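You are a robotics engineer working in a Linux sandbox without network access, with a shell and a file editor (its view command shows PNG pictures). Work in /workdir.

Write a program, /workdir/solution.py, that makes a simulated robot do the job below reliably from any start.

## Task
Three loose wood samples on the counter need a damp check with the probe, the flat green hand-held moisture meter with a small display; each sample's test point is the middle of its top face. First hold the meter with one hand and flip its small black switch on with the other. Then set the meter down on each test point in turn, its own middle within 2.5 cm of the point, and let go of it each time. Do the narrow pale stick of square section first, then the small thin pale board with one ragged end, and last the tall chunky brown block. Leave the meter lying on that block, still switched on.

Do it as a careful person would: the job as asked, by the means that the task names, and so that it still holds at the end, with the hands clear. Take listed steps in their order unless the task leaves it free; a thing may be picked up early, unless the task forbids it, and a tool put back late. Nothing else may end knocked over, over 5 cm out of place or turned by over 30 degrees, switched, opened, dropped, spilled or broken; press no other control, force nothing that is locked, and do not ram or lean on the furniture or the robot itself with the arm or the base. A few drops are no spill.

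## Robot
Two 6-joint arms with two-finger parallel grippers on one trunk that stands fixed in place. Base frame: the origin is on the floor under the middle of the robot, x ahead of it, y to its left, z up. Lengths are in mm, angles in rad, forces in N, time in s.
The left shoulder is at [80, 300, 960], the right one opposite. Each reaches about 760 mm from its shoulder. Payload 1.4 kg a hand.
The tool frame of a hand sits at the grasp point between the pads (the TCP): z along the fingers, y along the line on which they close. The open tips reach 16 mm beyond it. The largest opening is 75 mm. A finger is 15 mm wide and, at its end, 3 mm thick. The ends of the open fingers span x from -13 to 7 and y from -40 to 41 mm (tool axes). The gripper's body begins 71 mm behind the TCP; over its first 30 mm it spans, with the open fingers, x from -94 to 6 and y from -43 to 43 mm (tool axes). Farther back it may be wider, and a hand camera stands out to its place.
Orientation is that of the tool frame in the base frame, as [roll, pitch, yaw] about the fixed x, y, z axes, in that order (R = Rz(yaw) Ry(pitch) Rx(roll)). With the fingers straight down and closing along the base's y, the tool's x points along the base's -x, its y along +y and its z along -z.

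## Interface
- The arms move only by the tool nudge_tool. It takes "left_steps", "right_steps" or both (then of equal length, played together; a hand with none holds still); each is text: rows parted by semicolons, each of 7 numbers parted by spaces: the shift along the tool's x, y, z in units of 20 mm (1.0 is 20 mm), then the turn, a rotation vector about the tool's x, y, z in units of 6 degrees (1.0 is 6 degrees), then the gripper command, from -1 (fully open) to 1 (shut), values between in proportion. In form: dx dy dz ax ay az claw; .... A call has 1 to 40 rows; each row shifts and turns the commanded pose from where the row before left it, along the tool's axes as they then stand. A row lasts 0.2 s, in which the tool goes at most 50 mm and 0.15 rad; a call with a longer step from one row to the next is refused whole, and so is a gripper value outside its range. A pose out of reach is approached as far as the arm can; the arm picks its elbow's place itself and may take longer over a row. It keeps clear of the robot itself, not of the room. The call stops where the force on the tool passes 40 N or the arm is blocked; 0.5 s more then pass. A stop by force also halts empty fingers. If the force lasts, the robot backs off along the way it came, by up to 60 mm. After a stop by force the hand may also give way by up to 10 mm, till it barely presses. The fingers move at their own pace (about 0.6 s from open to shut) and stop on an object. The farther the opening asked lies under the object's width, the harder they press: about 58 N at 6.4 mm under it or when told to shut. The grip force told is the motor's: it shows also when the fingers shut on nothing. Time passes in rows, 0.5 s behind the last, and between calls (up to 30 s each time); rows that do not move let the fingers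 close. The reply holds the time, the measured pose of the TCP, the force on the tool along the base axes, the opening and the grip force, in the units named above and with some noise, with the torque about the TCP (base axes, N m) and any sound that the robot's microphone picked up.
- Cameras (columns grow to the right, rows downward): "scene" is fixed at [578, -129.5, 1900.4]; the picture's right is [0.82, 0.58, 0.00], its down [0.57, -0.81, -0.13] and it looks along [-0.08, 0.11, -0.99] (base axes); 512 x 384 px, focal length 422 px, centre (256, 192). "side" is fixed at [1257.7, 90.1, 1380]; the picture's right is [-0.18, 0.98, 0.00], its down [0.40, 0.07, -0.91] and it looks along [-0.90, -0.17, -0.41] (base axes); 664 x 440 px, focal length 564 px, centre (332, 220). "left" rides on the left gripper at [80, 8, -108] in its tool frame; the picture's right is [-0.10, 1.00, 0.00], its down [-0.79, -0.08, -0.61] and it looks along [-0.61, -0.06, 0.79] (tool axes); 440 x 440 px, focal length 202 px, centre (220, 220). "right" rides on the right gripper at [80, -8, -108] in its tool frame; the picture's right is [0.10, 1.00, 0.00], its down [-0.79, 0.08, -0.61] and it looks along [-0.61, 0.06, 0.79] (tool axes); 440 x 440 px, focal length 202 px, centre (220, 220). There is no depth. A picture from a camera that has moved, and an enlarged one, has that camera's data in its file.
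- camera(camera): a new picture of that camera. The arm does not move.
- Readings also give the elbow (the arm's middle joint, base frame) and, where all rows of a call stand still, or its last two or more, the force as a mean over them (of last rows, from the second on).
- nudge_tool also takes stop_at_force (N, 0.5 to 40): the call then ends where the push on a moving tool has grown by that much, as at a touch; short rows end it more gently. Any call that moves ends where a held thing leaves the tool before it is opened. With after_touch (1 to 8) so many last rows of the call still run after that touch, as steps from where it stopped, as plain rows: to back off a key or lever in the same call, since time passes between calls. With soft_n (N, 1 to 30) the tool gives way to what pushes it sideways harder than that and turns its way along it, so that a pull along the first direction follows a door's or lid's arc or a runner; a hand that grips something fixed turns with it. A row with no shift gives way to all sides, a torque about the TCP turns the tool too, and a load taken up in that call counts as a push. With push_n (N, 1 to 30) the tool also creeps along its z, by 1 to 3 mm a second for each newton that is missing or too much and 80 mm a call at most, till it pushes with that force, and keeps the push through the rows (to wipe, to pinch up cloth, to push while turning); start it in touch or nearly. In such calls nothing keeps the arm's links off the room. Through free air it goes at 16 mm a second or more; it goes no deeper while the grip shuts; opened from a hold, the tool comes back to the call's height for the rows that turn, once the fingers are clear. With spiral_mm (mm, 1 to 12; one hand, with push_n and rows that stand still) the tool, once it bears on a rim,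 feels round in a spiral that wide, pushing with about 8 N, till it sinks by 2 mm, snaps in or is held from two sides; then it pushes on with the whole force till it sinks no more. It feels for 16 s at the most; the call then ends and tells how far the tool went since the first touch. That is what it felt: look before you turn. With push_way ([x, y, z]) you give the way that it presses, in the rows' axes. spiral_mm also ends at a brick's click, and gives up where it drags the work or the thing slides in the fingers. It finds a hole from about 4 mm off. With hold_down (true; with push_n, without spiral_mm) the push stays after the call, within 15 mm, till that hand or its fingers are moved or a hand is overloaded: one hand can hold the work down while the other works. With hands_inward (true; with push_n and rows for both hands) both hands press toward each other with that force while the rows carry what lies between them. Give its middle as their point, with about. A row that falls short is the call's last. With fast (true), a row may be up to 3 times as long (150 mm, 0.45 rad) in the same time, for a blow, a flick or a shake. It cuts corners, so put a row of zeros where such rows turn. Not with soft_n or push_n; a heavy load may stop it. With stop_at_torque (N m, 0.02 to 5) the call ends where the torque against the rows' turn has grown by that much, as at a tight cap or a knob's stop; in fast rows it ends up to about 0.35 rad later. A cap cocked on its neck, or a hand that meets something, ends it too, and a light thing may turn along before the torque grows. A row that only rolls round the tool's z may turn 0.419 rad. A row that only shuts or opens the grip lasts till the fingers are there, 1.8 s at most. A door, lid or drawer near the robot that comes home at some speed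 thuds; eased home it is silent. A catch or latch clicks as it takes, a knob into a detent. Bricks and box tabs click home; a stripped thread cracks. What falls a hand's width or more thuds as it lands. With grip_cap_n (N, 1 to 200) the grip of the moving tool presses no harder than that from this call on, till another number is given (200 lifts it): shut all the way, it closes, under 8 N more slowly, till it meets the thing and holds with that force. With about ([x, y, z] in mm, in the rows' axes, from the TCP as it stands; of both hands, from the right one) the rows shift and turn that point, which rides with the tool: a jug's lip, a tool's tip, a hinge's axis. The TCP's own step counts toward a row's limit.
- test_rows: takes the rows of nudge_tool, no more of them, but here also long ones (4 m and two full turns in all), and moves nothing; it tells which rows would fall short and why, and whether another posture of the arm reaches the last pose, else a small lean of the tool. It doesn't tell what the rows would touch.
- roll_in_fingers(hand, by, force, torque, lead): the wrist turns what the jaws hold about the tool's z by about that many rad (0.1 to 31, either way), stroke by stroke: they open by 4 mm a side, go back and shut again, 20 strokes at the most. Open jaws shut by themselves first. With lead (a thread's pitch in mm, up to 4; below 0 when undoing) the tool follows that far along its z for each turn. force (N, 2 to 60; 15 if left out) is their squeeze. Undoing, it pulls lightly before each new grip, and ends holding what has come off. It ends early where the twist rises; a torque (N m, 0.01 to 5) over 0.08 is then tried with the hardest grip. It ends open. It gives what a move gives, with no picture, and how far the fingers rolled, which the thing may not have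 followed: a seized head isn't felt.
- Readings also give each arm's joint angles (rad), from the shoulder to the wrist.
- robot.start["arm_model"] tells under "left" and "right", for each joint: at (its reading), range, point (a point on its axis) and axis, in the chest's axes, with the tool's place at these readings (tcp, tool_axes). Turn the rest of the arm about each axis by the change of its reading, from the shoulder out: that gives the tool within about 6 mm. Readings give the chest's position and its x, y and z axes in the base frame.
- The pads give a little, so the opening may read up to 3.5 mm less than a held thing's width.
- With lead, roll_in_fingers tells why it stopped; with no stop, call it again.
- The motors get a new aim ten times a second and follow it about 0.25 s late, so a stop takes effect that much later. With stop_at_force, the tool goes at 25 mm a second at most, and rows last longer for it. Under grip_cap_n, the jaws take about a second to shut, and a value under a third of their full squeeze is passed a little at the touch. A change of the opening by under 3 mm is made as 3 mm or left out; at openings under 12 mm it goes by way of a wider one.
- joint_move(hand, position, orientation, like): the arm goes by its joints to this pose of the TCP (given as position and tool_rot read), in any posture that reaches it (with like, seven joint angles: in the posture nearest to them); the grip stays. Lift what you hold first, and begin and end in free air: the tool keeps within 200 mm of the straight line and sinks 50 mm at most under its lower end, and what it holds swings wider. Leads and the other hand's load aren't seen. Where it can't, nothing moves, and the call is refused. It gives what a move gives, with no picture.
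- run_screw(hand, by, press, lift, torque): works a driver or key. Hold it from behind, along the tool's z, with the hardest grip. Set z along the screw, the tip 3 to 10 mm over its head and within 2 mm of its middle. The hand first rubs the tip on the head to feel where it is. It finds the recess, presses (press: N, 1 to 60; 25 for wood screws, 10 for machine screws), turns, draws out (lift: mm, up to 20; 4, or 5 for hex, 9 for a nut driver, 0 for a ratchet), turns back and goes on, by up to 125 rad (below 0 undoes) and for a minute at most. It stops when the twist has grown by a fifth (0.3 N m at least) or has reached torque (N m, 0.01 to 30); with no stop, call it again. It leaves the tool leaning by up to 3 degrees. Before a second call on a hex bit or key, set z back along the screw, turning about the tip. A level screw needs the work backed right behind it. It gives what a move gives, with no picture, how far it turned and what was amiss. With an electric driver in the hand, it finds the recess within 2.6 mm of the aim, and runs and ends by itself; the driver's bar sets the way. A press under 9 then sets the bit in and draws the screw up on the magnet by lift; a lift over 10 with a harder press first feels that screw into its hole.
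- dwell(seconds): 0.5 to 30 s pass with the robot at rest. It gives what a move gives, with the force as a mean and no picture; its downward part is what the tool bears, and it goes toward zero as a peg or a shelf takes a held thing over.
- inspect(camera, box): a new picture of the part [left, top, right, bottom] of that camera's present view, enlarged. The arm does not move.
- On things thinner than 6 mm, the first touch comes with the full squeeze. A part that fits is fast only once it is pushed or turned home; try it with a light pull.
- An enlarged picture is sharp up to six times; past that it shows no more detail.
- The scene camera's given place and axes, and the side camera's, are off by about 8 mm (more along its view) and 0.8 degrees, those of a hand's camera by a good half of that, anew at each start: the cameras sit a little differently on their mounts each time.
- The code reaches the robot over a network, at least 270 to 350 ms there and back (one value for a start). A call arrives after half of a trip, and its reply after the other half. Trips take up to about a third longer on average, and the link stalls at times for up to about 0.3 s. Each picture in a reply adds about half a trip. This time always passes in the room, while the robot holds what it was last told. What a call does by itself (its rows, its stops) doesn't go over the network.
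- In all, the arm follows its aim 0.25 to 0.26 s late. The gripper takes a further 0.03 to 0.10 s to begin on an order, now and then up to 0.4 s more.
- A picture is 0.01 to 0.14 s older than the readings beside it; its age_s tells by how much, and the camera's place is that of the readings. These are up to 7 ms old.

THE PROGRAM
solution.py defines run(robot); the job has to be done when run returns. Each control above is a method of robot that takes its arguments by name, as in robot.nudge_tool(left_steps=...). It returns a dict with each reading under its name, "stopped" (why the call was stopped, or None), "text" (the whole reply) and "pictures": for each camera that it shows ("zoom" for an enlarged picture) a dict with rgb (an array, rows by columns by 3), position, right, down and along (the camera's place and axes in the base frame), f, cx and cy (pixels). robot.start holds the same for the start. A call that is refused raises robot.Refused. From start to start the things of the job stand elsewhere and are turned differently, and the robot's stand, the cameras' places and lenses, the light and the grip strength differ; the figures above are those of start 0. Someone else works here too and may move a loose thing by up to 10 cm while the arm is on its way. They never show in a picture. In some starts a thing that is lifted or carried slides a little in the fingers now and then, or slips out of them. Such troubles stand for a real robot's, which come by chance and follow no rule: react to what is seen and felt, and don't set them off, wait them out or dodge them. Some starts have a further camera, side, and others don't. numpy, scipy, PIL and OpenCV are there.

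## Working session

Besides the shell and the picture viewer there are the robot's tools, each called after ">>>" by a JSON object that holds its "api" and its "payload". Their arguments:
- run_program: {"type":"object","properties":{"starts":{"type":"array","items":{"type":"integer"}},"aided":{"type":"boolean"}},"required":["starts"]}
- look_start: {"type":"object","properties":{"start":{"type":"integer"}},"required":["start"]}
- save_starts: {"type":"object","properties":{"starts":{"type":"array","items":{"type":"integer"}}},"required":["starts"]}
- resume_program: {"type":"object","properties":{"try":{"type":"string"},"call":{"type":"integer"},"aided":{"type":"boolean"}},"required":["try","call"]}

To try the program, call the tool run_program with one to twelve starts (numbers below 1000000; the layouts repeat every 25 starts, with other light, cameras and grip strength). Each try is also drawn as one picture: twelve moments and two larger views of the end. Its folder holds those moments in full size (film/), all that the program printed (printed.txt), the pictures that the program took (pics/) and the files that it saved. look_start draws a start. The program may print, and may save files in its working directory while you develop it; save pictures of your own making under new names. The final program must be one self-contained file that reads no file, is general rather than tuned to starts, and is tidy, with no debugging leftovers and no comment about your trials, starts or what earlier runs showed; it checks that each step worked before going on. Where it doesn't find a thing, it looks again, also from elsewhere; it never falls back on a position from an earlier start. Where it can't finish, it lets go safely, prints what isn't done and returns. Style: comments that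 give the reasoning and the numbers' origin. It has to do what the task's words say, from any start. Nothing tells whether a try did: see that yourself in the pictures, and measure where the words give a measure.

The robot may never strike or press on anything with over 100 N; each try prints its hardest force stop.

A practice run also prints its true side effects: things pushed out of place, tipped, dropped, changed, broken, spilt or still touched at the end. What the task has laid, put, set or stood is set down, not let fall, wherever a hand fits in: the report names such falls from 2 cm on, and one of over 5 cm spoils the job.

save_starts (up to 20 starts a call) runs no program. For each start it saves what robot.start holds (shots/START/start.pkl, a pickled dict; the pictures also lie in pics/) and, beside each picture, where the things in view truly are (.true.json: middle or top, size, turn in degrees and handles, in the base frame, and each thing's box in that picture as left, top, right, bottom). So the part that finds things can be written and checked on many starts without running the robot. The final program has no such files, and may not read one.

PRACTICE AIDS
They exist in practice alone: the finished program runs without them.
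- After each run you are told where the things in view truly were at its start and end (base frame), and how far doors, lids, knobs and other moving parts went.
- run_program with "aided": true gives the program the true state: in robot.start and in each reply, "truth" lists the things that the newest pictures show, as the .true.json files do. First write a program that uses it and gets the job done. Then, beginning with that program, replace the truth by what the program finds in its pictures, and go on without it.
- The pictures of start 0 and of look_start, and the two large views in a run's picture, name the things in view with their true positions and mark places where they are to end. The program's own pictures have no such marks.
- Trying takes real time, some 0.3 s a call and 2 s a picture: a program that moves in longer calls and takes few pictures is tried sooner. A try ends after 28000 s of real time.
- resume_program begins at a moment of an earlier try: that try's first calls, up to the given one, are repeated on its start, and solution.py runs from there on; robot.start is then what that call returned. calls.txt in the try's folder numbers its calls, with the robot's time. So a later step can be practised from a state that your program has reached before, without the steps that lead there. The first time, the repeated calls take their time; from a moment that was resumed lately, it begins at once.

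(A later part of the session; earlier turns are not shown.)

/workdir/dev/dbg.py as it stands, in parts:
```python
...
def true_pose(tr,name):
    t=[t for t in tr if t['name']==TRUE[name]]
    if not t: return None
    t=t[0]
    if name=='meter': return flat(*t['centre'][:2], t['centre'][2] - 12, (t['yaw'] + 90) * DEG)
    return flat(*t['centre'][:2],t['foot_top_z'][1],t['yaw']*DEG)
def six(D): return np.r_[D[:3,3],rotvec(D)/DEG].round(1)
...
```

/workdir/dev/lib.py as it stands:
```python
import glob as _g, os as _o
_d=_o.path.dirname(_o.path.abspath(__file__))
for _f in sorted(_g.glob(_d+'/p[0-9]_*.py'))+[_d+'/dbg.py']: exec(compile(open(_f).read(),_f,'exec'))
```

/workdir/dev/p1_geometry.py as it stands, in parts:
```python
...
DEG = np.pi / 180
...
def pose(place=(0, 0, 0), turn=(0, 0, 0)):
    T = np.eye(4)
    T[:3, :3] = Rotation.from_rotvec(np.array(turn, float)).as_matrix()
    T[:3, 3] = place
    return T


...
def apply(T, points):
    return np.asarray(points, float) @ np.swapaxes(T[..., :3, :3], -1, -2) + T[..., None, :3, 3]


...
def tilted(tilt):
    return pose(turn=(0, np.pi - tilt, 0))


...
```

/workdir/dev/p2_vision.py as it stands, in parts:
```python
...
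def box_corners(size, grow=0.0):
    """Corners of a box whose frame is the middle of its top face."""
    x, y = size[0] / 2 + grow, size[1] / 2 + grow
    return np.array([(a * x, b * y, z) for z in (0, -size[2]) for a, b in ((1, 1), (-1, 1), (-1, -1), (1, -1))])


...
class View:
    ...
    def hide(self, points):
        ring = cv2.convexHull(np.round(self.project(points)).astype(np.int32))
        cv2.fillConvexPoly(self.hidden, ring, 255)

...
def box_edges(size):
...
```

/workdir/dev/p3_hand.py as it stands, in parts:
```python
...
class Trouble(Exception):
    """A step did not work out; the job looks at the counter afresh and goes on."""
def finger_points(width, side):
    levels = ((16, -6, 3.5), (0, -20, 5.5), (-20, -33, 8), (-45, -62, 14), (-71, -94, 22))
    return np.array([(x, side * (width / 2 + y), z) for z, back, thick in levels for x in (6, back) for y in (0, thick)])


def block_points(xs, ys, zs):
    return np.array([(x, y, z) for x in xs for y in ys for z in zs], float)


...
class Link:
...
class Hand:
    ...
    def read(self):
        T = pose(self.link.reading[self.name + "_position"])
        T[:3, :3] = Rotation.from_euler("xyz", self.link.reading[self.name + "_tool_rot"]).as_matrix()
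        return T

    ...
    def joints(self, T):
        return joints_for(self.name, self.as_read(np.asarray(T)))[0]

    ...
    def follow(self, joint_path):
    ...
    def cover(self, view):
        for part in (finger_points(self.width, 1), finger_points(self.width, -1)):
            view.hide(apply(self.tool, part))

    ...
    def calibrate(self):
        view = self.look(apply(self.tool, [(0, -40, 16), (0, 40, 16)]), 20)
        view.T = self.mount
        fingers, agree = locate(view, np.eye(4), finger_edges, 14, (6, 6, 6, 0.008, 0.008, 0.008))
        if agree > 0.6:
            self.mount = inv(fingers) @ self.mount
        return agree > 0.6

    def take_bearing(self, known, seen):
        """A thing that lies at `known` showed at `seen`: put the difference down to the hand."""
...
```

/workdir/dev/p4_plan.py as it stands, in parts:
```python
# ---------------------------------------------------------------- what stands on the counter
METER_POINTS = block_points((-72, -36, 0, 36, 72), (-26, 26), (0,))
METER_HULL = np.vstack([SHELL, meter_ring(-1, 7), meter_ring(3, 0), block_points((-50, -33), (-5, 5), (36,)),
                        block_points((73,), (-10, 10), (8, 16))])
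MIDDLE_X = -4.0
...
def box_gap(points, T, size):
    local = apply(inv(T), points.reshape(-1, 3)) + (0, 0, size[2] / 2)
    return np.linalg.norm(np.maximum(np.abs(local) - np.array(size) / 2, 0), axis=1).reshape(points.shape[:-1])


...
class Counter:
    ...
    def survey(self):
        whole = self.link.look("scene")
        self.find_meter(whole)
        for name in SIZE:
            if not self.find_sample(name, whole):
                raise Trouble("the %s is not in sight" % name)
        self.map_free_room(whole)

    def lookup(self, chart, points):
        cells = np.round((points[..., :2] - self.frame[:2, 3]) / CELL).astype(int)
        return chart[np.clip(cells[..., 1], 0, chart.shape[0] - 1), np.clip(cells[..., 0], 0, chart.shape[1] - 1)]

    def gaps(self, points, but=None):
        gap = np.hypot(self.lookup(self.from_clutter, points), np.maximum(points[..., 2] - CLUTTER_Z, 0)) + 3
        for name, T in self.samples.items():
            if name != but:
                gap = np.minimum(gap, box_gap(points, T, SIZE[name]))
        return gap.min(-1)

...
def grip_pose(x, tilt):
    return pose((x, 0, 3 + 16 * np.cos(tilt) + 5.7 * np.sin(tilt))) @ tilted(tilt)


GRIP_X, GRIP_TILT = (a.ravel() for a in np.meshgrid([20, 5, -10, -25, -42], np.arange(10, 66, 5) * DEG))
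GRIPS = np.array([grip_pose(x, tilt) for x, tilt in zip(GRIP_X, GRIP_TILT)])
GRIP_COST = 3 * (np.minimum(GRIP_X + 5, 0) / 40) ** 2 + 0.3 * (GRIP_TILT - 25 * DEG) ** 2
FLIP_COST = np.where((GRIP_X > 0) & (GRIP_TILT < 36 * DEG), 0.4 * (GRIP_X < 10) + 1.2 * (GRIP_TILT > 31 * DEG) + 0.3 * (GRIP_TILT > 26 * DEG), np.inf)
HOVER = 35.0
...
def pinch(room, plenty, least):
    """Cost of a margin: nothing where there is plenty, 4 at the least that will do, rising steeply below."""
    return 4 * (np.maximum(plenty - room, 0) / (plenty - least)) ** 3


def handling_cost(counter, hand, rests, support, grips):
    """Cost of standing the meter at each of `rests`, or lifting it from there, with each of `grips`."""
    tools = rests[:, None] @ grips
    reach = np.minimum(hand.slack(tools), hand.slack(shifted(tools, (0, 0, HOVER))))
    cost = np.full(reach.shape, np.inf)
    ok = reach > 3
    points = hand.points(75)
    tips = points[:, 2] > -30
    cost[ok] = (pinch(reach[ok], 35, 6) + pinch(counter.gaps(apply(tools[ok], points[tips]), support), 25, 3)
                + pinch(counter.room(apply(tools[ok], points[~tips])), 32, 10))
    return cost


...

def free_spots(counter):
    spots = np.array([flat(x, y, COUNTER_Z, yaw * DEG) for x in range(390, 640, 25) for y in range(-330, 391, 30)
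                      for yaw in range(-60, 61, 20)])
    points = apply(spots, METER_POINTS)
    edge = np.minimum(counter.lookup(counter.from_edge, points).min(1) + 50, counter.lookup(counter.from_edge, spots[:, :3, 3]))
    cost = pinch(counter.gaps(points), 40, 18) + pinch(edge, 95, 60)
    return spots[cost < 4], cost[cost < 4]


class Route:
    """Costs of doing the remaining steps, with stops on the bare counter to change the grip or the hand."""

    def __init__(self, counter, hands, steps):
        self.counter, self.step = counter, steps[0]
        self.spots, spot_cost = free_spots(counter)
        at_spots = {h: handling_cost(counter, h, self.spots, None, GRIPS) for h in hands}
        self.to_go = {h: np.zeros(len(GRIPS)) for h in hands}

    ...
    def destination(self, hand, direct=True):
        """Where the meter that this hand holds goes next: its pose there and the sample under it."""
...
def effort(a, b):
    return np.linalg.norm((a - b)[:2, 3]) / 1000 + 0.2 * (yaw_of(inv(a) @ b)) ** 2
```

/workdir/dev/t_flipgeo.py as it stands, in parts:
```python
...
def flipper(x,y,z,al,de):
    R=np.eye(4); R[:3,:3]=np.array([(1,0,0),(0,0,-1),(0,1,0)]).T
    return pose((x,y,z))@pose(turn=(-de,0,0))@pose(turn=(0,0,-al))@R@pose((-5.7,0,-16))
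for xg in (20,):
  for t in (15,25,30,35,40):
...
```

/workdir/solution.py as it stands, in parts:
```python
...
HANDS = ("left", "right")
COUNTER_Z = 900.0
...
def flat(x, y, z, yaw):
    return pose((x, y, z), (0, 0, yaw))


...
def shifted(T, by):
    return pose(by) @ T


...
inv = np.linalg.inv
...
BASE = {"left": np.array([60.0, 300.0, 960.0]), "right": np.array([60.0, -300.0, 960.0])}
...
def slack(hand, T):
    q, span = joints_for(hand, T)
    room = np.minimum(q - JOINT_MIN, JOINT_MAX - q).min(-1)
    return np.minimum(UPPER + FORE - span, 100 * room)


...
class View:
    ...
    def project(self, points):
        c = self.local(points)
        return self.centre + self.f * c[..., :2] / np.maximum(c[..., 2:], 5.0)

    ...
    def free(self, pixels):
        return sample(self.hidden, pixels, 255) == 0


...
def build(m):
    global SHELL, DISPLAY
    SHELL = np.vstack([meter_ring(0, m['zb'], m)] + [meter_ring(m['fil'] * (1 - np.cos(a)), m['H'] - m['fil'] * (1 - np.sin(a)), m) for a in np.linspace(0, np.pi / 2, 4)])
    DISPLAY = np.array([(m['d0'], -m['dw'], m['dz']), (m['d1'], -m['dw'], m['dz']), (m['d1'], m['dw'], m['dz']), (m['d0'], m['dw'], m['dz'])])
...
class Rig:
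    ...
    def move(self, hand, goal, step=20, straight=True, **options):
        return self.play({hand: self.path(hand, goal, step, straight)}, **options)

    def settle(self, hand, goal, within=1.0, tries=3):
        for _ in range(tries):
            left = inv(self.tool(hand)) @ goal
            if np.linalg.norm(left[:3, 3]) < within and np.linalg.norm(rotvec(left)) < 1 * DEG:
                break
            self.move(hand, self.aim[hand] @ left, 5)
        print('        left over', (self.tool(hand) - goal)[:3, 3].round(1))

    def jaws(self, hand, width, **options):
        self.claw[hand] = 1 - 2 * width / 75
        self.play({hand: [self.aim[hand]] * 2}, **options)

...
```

View /workdir/dev/t.png

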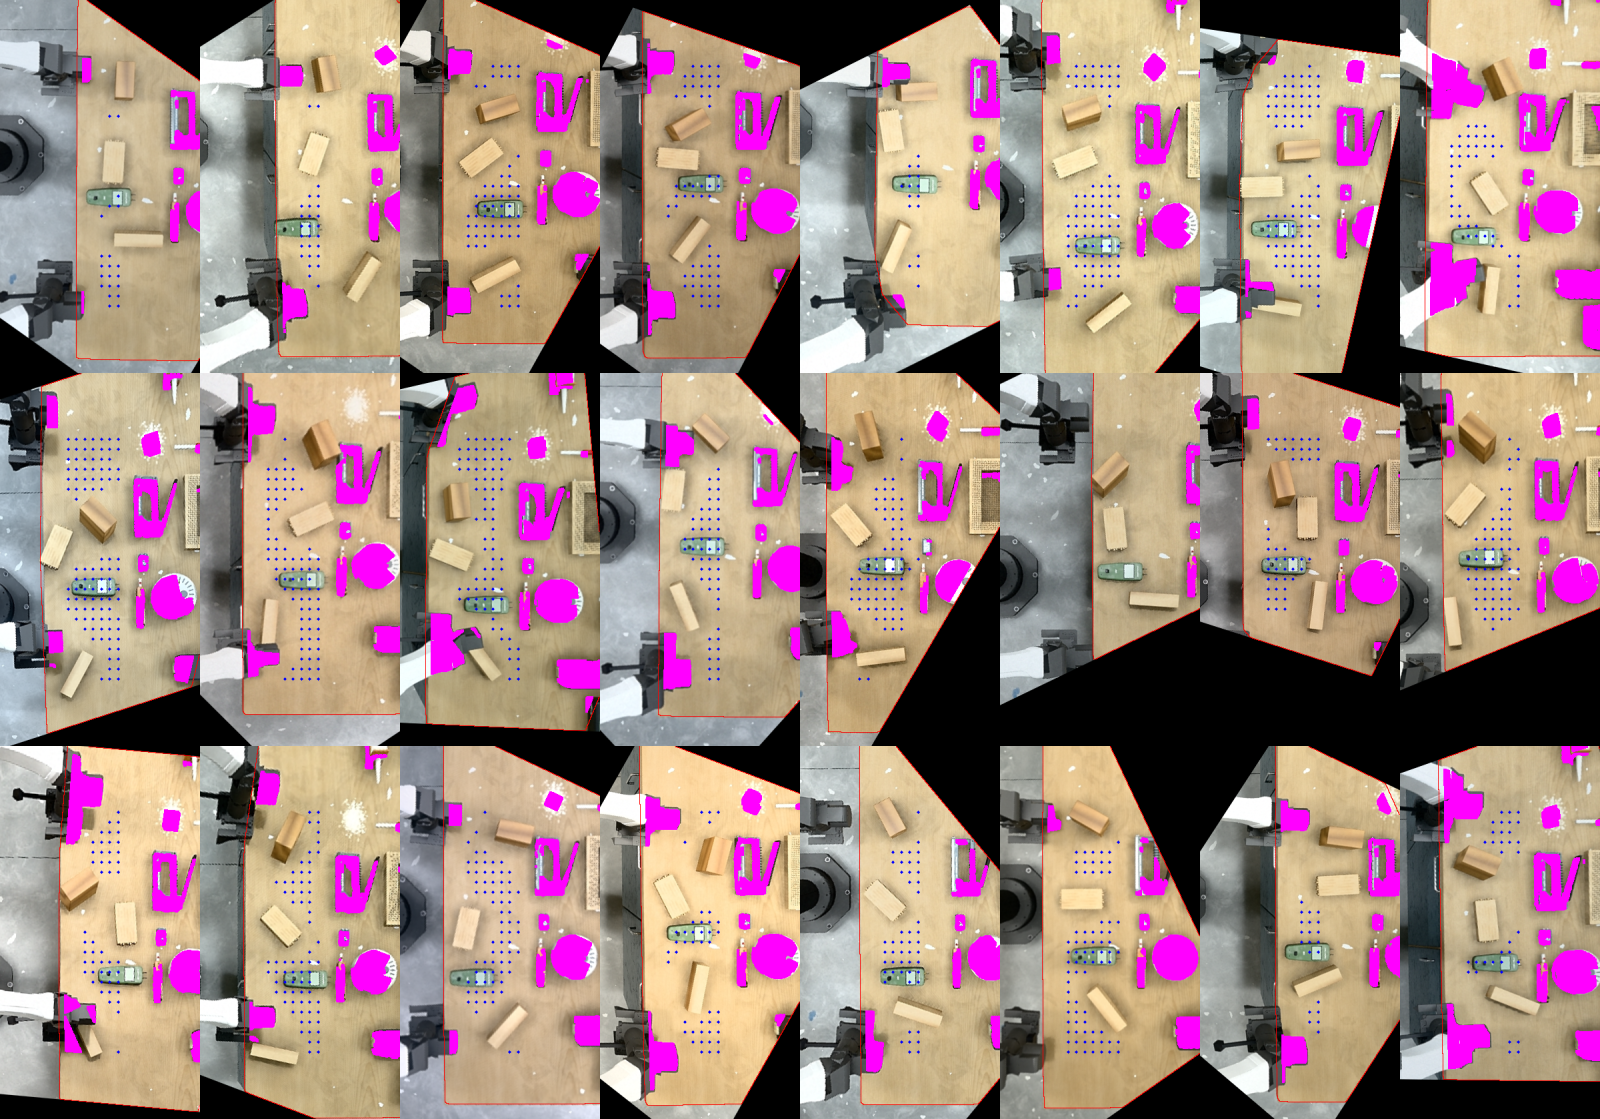

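```bash
cd /workdir/dev; python3 - <<'E'
s=open('t_flipgeo.py').read()
s=s[:s.index('for xg in')]+'''
for xg in (20,5,-10,-25):
  row=[]
  for t in range(10,51,5):
    G=pose((xg,0,3+16*np.cos(t*DEG)+5.7*np.sin(t*DEG)))@tilted(t*DEG); tree=cKDTree(apply(G,H))
    d,al=max((min(tree.query(apply(flipper(x,6,31.5,al*DEG,13*DEG),F))[0].min() for x in (-57,-34)),al) for al in range(10,46,5))
    row.append(f'{t}:{d:2.0f}@{al}')
  print(xg,' | '.join(row))
'''
open('t_flipgeo2.py','w').write(s)
E
python3 t_flipgeo2.py
```

```text
20 10:50@15 | 15:47@15 | 20:41@10 | 25:32@10 | 30:25@10 | 35:20@10 | 40:16@10 | 45:12@10 | 50:10@20
5 10:37@20 | 15:36@20 | 20:32@20 | 25:28@20 | 30:22@15 | 35:17@15 | 40:13@20 | 45: 8@20 | 50: 5@30
-10 10:26@25 | 15:24@25 | 20:22@25 | 25:18@25 | 30:15@25 | 35:11@25 | 40: 6@25 | 45: 4@30 | 50: 1@35
-25 10:17@35 | 15:15@35 | 20:10@30 | 25: 6@30 | 30: 5@30 | 35: 3@30 | 40: 1@20 | 45: 1@30 | 50: 0@35
```

```bash
cd /workdir/dev; python3 - <<'E'
s=open('p4_plan.py').read()
a=s.index('FLIP_COST = '); b=s.index('HOVER = ')
s=s[:a]+s[b:]
s=s.replace('''def handling_cost(''','''FLIP_COST = np.where(GRIP_X > -15, pinch(47 + 0.42 * np.minimum(GRIP_X, 12) - 0.92 * GRIP_TILT / DEG, 28, 12), np.inf)


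def handling_cost(''')
a=s.index('def free_spots'); b=s.index('class Route')
s=s[:a]+'''def free_spots(counter):
    spots = np.array([flat(x, y, COUNTER_Z, yaw * DEG) for x in range(390, 660, 22) for y in range(-330, 391, 24)
                      for yaw in range(-60, 61, 20)])
    cost = pinch(counter.gaps(apply(spots, METER_POINTS)), 40, 16) + pinch(counter.lookup(counter.from_edge, spots[:, :3, 3]), 95, 52)
    return spots[cost < 6], cost[cost < 6]


'''+s[b:]
s=s.replace("METER_POINTS = block_points((-72, -36, 0, 36, 72), (-26, 26), (0,))","METER_POINTS = block_points((-72, -36, 0, 36, 72), (-26, 0, 26), (0,))")
s+='''

def poke(holder, x, y, z):
    """Pose of the other hand, in the meter's frame, with the leading corner of its shut fingers at x, y, z."""
    s = holder.side
    from_rear = np.clip(20 - 0.42 * inv(holder.held)[0, 3], 12, 26) * DEG
    return (pose((x, s * y, z), (-s * 103 * DEG, 0, 0)) @ pose(turn=(0, from_rear, 0)) @ pose((-5.7, 0, -16)))


STAND_OFF = (-78, -75, 62)


def flip_station(counter, holder, other):
    stations = np.array([flat(x, y, z, -holder.side * yaw * DEG) for x in range(400, 661, 20) for y in range(-200, 201, 25)
                         for z in (945, 970, 1000, 1025) for yaw in range(0, 61, 12)])
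    cost = pinch(counter.lookup(counter.from_edge, stations[:, :3, 3]), 100, 45) + (stations[:, 2, 3] - 945) / 80
    cost += 0.2 * pinch(counter.gaps(apply(stations, METER_POINTS) * (1, 1, 0) + (0, 0, COUNTER_Z)), 20, 0)
    cost += pinch(counter.room(apply(stations, METER_POINTS)), 40, 22)
    for hand, T in ((holder, inv(holder.held)), (other, poke(holder, -30, 6, 31)), (other, poke(holder, *STAND_OFF))):
        cost += pinch(hand.slack(stations @ T), 35, 10) + pinch(counter.room(apply(stations @ T, hand.points(54 * (hand is holder)))), 45, 22)
    cost += [effort(holder.tool @ holder.held, T) for T in stations]
    return stations[cost.argmin()]
'''
open('p4_plan.py','w').write(s)
E
cat > p5_job.py <<'E'


# ---------------------------------------------------------------- the job
STEPS = ("switch", "stick", "board", "block")
LOOSE = (12, 12, 12, 0.06, 0.06, 0.06)


class Job:
    def __init__(self, robot):
        self.link = Link(robot)
        self.hands = [Hand(self.link, name) for name in HANDS]
        self.counter = Counter(self.link)
        self.steps = list(STEPS)
        self.placed = set()

    # ------------------------------------------------------------ moving about
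    def room(self, hand, path):
        path = np.array(path)
        points = hand.points()
        if hand.held is not None:
            points = np.vstack([points, apply(hand.held, METER_POINTS)])
        points = apply(path, points)
        room = self.counter.room(points)
        if hand.held is None and self.counter.meter is not None:
            room = np.minimum(room, box_gap(points, self.counter.meter @ pose((0, 0, 34)), (146, 54, 34)).min(-1))
        return room

    def raised(self, hand, T, level):
        T = shifted(T, (0, 0, max(level - T[2, 3], 0)))
        inward = (BASE[hand.name] - T[:3, 3]) * (1, 1, 0)
        options = [shifted(T, inward * share) for share in np.arange(0, 0.3, 0.005)]
        return next((T for T in options if hand.slack(T) > 8), T)

    def travel(self, hand, goal):
        start, best = hand.tool, (np.inf, None)
        for level in (0, 980, 1005, 1030, 1055, 1080, 1110):
            stops = [start] + [self.raised(hand, T, level) for T in (start, goal) if T[2, 3] < level] + [goal]
            path = [T for a, b in zip(stops, stops[1:]) for T in hand.arc(a, b, 16)]
            room = self.room(hand, [start] + path)
            places = np.array([start] + path)[:, :3, 3]
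            from_ends = [room[k] + 0.2 * np.linalg.norm(places - places[k], axis=1) - 3 for k in (0, -1)]
            lack = (np.minimum(28, np.minimum(*from_ends)) - room).max()
            if lack < best[0] - 1:
                best = lack, path
            if lack <= 0:
                break
        hand.follow(hand.joints(best[1]))

    def park(self, hand):
        goal = pose((290, hand.side * 360, 1100), (0, 0, hand.side * 0.2)) @ tilted(55 * DEG)
        if np.linalg.norm((hand.tool - goal)[:3, 3]) > 60:
            if self.counter.samples:
                self.travel(hand, goal)
            else:
                hand.follow(hand.joints(hand.arc(hand.tool, goal, 20)))

    def wake(self, hand):
        hand.move(shifted(hand.tool, (0, 0, 100)), 20)
        x = hand.tool[0, 3] + 10
        for y, tilt in ((310, 20), (250, 10), (340, 30)):
            hand.follow(hand.joints(hand.arc(hand.tool, pose((x, hand.side * y, 1040)) @ tilted(tilt * DEG), 20)))
            if hand.calibrate():
                break
        self.park(hand)

    # ------------------------------------------------------------ looking with the hands
    def sight_meter(self, hand, meter, span, holder=None):
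        view = hand.look(apply(meter, SHELL), 12 + span)
        hand.cover(view)
        if holder:
            holder.cover(view)
        seen, agree = locate(view, meter, meter_edges, span, LOOSE)
        if agree < 0.5:
            raise Trouble("the meter is not where it was")
        self.last_view, self.last_seen = view, seen
        meter = hand.take_bearing(meter, seen)
        for other in self.hands:
            if other not in self.placed:
                other.shift = hand.shift.copy()
        self.placed.add(hand)
        return meter

    def check_hold(self, hand):
        if not 38 < hand.width < 60:
            raise Trouble("the meter is not in the hand")
        meter = hand.tool @ hand.held
        view = hand.look(apply(meter, SHELL), 15)
        hand.cover(view)
        seen, agree = locate(view, meter, meter_edges, 0, LOOSE)
        if agree < 0.6:
            swings = [hand.tool @ pose(turn=(0, a * DEG, 0)) @ hand.held for a in (0, -12, 12, -25, 25)]
            seen, agree = max((locate(view, T, meter_edges, 15, LOOSE) for T in swings), key=lambda found: found[1])
        if agree < 0.45:
            raise Trouble("the meter has turned in the hand")
        hand.held = inv(hand.tool) @ seen

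    def sample_view(self, hand, tool, view):
        view.T, view.hidden = tool @ hand.mount, np.zeros_like(view.hidden)
        for part in (finger_points(hand.width, 1), finger_points(hand.width, -1), apply(hand.held, METER_HULL * 1.03)):
            view.hide(apply(tool, part))
        return view

    def sight_sample(self, hand, name, rest):
        top, edges = self.counter.samples[name], box_edges(SIZE[name])
        view = View(self.link.lenses[hand.name])
        options = []
        for offset in block_points((-20, 20, 55), (-105, -70, 0, 70, 105), (45, 80)):
            tool = rest @ pose(offset) @ inv(hand.held)
            if hand.slack(tool) > 6 and self.room(hand, [tool])[0] > 24:
                self.sample_view(hand, tool, view)
                shown = sum(np.sqrt(view.free(view.project(apply(top, points))).mean()) for points, _, _ in edges(view, top) if len(points))
                edge = self.counter.lookup(self.counter.from_edge, (tool @ hand.held)[:3, 3])
                options.append((shown - np.linalg.norm(offset) / 70 - np.linalg.norm((tool - hand.tool)[:3, 3]) / 200 - pinch(edge, 70, 25), tool))
        if not options:
            return False
        self.travel(hand, max(options, key=lambda option: option[0])[1])
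        self.check_hold(hand)
        view = self.sample_view(hand, hand.tool, hand.look(apply(top, box_corners(SIZE[name])), 25))
        seen, agree = locate(view, top, edges, 30, (8, 8, 10, 0.03, 0.03, 0.03))
        if agree > 0.5:
            hand.take_bearing(top, seen)
        return agree > 0.5

    # ------------------------------------------------------------ the steps
    def pick(self, hand, grip):
        meter = self.counter.meter
        above = [self.raised(hand, meter @ pose((-20, 0, 0)) @ GRIPS[grip], meter[2, 3] + z) for z in (85, 105, 125, 145)]
        self.travel(hand, next((T for T in above if self.room(hand, [T])[0] > 35), above[-1]))
        meter = self.sight_meter(hand, meter, 45)
        route = Route(self.counter, self.hands, self.steps)
        cost, grip = route.pick(hand)
        if cost == np.inf:
            raise Trouble("the meter is out of the %s hand's reach" % hand.name)
        self.travel(hand, meter @ pose((0, 0, HOVER)) @ GRIPS[grip])
        for height in (HOVER, 14, 0):
            hand.settle(meter @ pose((0, 0, height)) @ GRIPS[grip], 2.5 if height else 1.5, 6, 3)
            meter = self.sight_meter(hand, meter, 8)
        hand.settle(meter @ GRIPS[grip], 1.5, 6, 2)
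        miss = np.abs((inv(meter) @ hand.tool - GRIPS[grip])[:3, 3])
        if np.any(miss > (10, 7, 6)):
            raise Trouble("the fingers did not get down beside the meter")
        hand.jaws(0)
        hand.held = inv(hand.tool) @ meter
        self.check_hold(hand)
        self.counter.meter = self.counter.under = None
        hand.move(self.raised(hand, hand.tool, hand.tool[2, 3] + HOVER + 5), 6)
        self.check_hold(hand)
        return self.steps[0] == "switch" and route.direct[hand][grip] <= route.to_go[hand][grip]

    def flip(self, holder, other):
        self.travel(holder, flip_station(self.counter, holder, other) @ inv(holder.held))
        self.check_hold(holder)
        meter = holder.tool @ holder.held
        other.jaws(0)
        self.travel(other, meter @ poke(holder, *STAND_OFF))
        meter = self.sight_meter(other, meter, 35, holder)
        for place in ((-63, -28, 42), (-59, 6, 35), (-57, 6, 31.5)):
            other.settle(meter @ poke(holder, *place), 1.5, 6)
            meter = self.sight_meter(other, meter, 6, holder)
        for x in range(-54, -28, 3):
            other.move(meter @ poke(holder, x, 6, 31.5), 3)
            self.link.look(other.name, other.tool @ other.mount, apply(meter, [(-60, 0, 24), (-25, 0, 34)]), 12)
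            self.link.look(holder.name, holder.tool @ holder.mount, apply(meter, [(-45, -15, 24), (-45, 15, 34)]), 10)
        other.move(meter @ poke(holder, -58, 0, 36), 6)
        other.move(meter @ poke(holder, -63, -28, 42), 6)
        self.sight_meter(other, holder.tool @ holder.held, 10, holder)
        other.move(meter @ poke(holder, *STAND_OFF), 10)
        self.park(other)
        other.jaws(75)
        self.check_hold(holder)
        self.steps.pop(0)

    def touch_down(self, hand, rest):
        hand.settle(rest @ pose((0, 0, 12)) @ inv(hand.held), 1.5, 6)
        start, asked = hand.tool[2, 3], 0.0
        goal = rest @ inv(hand.held)
        hand.move(shifted(goal, (0, 0, 8)), 4)
        start = hand.tool[2, 3]
        while asked - (start - hand.tool[2, 3]) < 6:
            if hand.tool[2, 3] < goal[2, 3] - 16:
                raise Trouble("there is nothing under the meter")
            hand.command([shifted(hand.aim, (0, 0, -1.5)), shifted(hand.aim, (0, 0, -3))])
            asked += 3
        hand.command([shifted(hand.aim, (0, 0, 6))])

    def set_down(self, hand, rest, support):
        self.travel(hand, rest @ pose((0, 0, HOVER)) @ inv(hand.held))
        self.check_hold(hand)
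        self.touch_down(hand, rest)
        self.release(hand)

    def release(self, hand):
        self.counter.meter, hand.held = hand.tool @ hand.held, None
        hand.jaws(75)
        hand.move(self.raised(hand, hand.tool, hand.tool[2, 3] + HOVER + 10), 6)

    def deliver(self, hand):
        rest, support = Route(self.counter, self.hands, self.steps).destination(hand)
        if support and not self.sight_sample(hand, support, rest):
            print("sample not sighted")
        self.set_down(hand, rest, support)

    def transfer(self):
        route = Route(self.counter, self.hands, self.steps)
        hand = min(self.hands, key=lambda h: route.pick(h)[0])
        if self.pick(hand, route.pick(hand)[1]):
            self.flip(hand, next(h for h in self.hands if h is not hand))
        self.deliver(hand)
        self.park(hand)

    def withdraw(self):
        for hand in self.hands:
            if hand.held is not None:
                raise RuntimeError("still holding")
            hand.jaws(75)
            hand.move(self.raised(hand, hand.tool, 1040), 8)
            self.park(hand)

    def work(self):
        for hand in self.hands:
            self.wake(hand)
        for _ in range(14):
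            try:
                self.counter.survey()
                if self.counter.under == self.steps[0]:
                    off = np.linalg.norm((self.counter.meter @ pose((MIDDLE_X, 0, 0)) - self.counter.samples[self.steps[0]])[:2, 3])
                    if off < 16:
                        self.steps.pop(0)
                if not self.steps:
                    return
                self.transfer()
            except Trouble as trouble:
                print("trouble:", trouble)
                self.withdraw()


def run(robot):
    Job(robot).work()
E
cat > wrap.py <<'E'


# ================================================================ development wrapper (not in the final file)
import traceback, os
LOG=open('log.txt','w'); PICS=[]; TR={}; NOW=[0]
def log(*a): print(f'{NOW[0]:6.1f}',*a,file=LOG,flush=True)
_print=print
_call=Link.call
def call(self,control,**k):
    r=_call(self,control,**k); NOW[0]=r.get('time_s',NOW[0])
    for t in r.get('truth') or []: TR[t['name']]=t
    snd={a:b for a,b in r.items() if 'sound' in a or 'heard' in a or 'reach' in a}
    if snd or r.get('stopped'): log('   !!',snd,r.get('stopped'))
    return r
Link.call=call
_cmd=Hand.command
def command(self,aims):
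    try: return _cmd(self,aims)
    finally:
        if VERBOSE: log('     ',self.name[0],len(aims),'at',self.tool[:3,3].round(1),'lag',(self.aim-self.read())[:3,3].round(1),'F',self.link.reading[self.name+'_ft_force'],'w',self.width)
Hand.command=command
_look=Link.look
def look(self,camera,T=None,points=None,margin=0):
    v=_look(self,camera,T,points,margin); v.n=len(PICS); v.cam=camera
    PICS.append(dict(cam=camera,jpg=cv2.imencode('.png',v.rgb)[1],f=v.f,centre=v.centre,T=v.T.copy(),truth=dict(TR),t=NOW[0],fits=[]))
    if 'meter switch' in TR and VERBOSE: log('      pic',v.n,camera,'switch',TR['meter switch'].get('now'))
    return v
Link.look=look
_locate=locate
def locate(view,guess,edges,span,doubt):
    T,a=_locate(view,guess,edges,span,doubt); kind={meter_edges:'meter',finger_edges:'tips'}.get(edges,'box')
    if kind=='box': kind=[n for n in SIZE for c in edges.__closure__ if c.cell_contents is SIZE[n]][0]
    PICS[view.n]['fits'].append(dict(kind=kind,guess=guess,T=T,agree=a,span=span,doubt=doubt,viewT=view.T.copy(),hidden=cv2.imencode('.png',view.hidden)[1]))
    log(f'   fit {view.n} {view.cam} {kind} {a:.2f}',six(inv(guess)@T))
    return T,a
def traced(cls,name,after=None):
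    f=getattr(cls,name)
    def g(self,*a,**k):
        log(name,*[x.name if isinstance(x,Hand) else (six(x) if isinstance(x,np.ndarray) else x) for x in a])
        r=f(self,*a,**k)
        if after: after(self,*a)
        return r
    setattr(cls,name,g)
def rel():
    tr=list(TR.values()); M=true_pose(tr,'meter')
    if M is None: return ''
    n=min((n for n in SIZE if true_pose(tr,n) is not None),key=lambda n:np.linalg.norm((true_pose(tr,n)-M)[:2,3])); d=(inv(M)@true_pose(tr,n))[:3,3]
    return f"{n} at {d.round(0)} tilt {TR['moisture meter']['tilt']} sw {TR.get('meter switch',{}).get('now')}"
def surveyed(c):
    tr=list(TR.values())
    if tr: log('  err',*[f'{n} {(T-true_pose(tr,n))[:3,3].round(0)}' for n,T in {**c.samples,'meter':c.meter}.items() if true_pose(tr,n) is not None])
    log('  under',c.under,'|',rel())
    if c.under: SUM.append(c.under+' '+(rel() or str((inv(c.meter)@c.samples[c.under])[:2,3].round(0))))
SUM=[]
traced(Counter,'survey',surveyed)
traced(Job,'pick',lambda j,h,g: log('  held',six(inv(h.held)),'skew',six(h.skew)[3:],'shift',h.shift.round(1),'w',h.width))
traced(Job,'flip'); traced(Job,'set_down'); traced(Job,'withdraw'); traced(Job,'sight_sample')
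traced(Job,'touch_down',lambda j,h,rest: log('  down',six(inv(rest)@h.tool@h.held)))
def print(*a,**k):
    _print(*a,**k)
    if 'file' not in k: log('PRINT',*a)
_run=run
def run(robot):
    try: _run(robot)
    except Exception: log(traceback.format_exc()); _print(traceback.format_exc()[-400:])
    finally: pickle.dump(PICS,open('pics.pkl','wb')); _print('; '.join(SUM))
E
cat > build.sh <<'E'
#!/bin/bash
cd /workdir/dev
if [ "$1" = final ]; then cat p[1-5]_*.py > ../solution.py; else (cat p[1-5]_*.py dbg.py; echo "VERBOSE=${1:-0}"; cat wrap.py) > ../solution.py; fi
python3 -m py_compile ../solution.py
E
chmod +x build.sh; ./build.sh 1; python3 t_plan.py | head -2; python3 - <<'E'
from lib import *
class H: side=1; held=inv(grip_pose(20,.4))
print(poke(H,0,0,0)); H.side=-1; print(poke(H,0,0,0))
E
```

```text
13 102 l(-10,45)s34,g22,c21 =25.7>-s79 | l(20,40)s37,g22,c31 flip>-s37 | l(-42,50)s106,g45,c8>sts23 | l(-25,55)s27,g117,c33>bos39 | r(-10,50)s38,g52,c27>bls83
14 474 l(5,30)s44,g41,c56 =13.9 flip>-s74 | l(-10,40)s106,g79,c34>sts51 | l(-25,50)s107,g73,c46>bos34 | r(-25,50)s39,g16,c21>bls81
[[  0.98   0.     0.21  -8.9 ]
 [ -0.2   -0.22   0.95 -14.09]
 [  0.05  -0.97  -0.22   3.25]
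 [  0.     0.     0.     1.  ]]
[[ 0.98  0.    0.21 -8.9 ]
 [ 0.2  -0.22 -0.95 14.09]
 [ 0.05  0.97 -0.22  3.25]
 [ 0.    0.    0.    1.  ]]
```

```bash
cd /workdir/dev
./build.sh 1; wc -l ../solution.py
```

```text
1060 ../solution.py
```

>>> {"api": "run_program", "payload": {"starts": [6], "aided": true}}

```text
start 6: the program ran to its end; ended at 158 s after 119 calls; force stops 0; side effects: none; picture: runs/007_start6/film.png
truly, at the start (base frame, mm): moisture meter middle [484.0, 156.0, 912.0], turned -90.0 degrees; meter switch middle [439.0, 156.0, 929.0], turned to -0.0 degrees (shut 0.0, open 50.0); pale offcut middle [482.0, 377.0, 919.0], turned 9.0 degrees; rough trim block middle [440.0, 32.0, 909.0], turned -2.0 degrees; oak block middle [536.0, -72.0, 940.0], turned -4.0 degrees; left bar drawer middle [623.0, 331.0, 760.0], slid to 0.0 (shut 0.0, open 360.0); middle bar drawer middle [623.0, -174.0, 760.0], slid to 0.0 (shut 0.0, open 360.0); pen switch middle [680.0, 223.0, 924.0], turned to -0.0 degrees (shut 0.0, open 50.0); voltage pen middle [681.0, 168.0, 910.0], turned -90.0 degrees; staple gun middle [707.0, -123.0, 912.0], turned -90.0 degrees
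truly, at the end (base frame, mm): moisture meter middle [479.0, 289.0, 912.0], turned -97.0 degrees; meter switch middle [435.0, 294.0, 929.0], turned to 0.1 degrees (shut 0.0, open 50.0); pale offcut middle [482.0, 377.0, 919.0], turned 9.0 degrees; rough trim block middle [440.0, 32.0, 909.0], turned -2.0 degrees; oak block middle [562.0, -27.0, 940.0], turned -4.0 degrees; pen switch middle [680.0, 223.0, 924.0], turned to -0.0 degrees (shut 0.0, open 50.0); voltage pen middle [681.0, 168.0, 910.0], turned -90.0 degrees; left bar drawer middle [623.0, 331.0, 760.0], slid to 0.0 (shut 0.0, open 360.0); battery flap middle [745.0, 150.0, 935.0], turned to -0.0 degrees (shut 0.0, open 110.0); nine volt battery middle [690.0, 43.0, 908.0], turned -90.0 degrees; pack release button middle [779.0, 365.0, 911.0], turned to -0.0 degrees (shut 0.0, open 18.0); smoke detector middle [780.0, 150.0, 916.0], turned -90.0 degrees; battery pack middle [835.0, 365.0, 928.0], turned -90.0 degrees; staple gun middle [707.0, -123.0, 912.0], turned -90.0 degrees
truly, parts that move: meter switch turns from 0 (shut) to 50 (open) degrees: -0 at the start, -0 to 0.7 on the way, 0.1 at the end; left bar drawer slides from 0 (shut) to 360 (open) mm: 0 at the start, 0 to 0 on the way, 0 at the end; middle bar drawer slides from 0 (shut) to 360 (open) mm: 0 at the start, 0 to 0 on the way, 0 at the end; pen switch turns from 0 (shut) to 50 (open) degrees: -0 at the start, -0 to -0 on the way, -0 at the end; battery flap turns from 0 (shut) to 110 (open) degrees: -0 at the start, -0 to -0 on the way, -0 at the end; staple lever turns from 0 (shut) to 18 (open) degrees: -0 at the start, -0 to -0 on the way, -0 at the end; detector test button slides from 0 (shut) to 3 (open) mm: -0 at the start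, -0 to -0 on the way, -0 at the end; pack release button turns from 0 (shut) to 18 (open) degrees: -0 at the start, -0 to -0 on the way, -0 at the end
trouble: the left hand was stopped: stopped in row 8 (left hand): the held thing left the tool; the commanded pose is now the measured one
.py", line 1058, in run
    try: _run(robot)
         ~~~~^^^^^^^
  File "solution.py", line 971, in run
    Job(robot).work()
    ~~~~~~~~~~~~~~~^^
  File "solution.py", line 967, in work
    self.withdraw()
    ~~~~~~~~~~~~~^^
  File "solution.py", line 1034, in g
    r=f(self,*a,**k)
  File "solution.py", line 947, in withdraw
    raise RuntimeError("still holding")
RuntimeError: still holding

stick stick at [ 1. -3.  0.] tilt 0 sw 0.4
```

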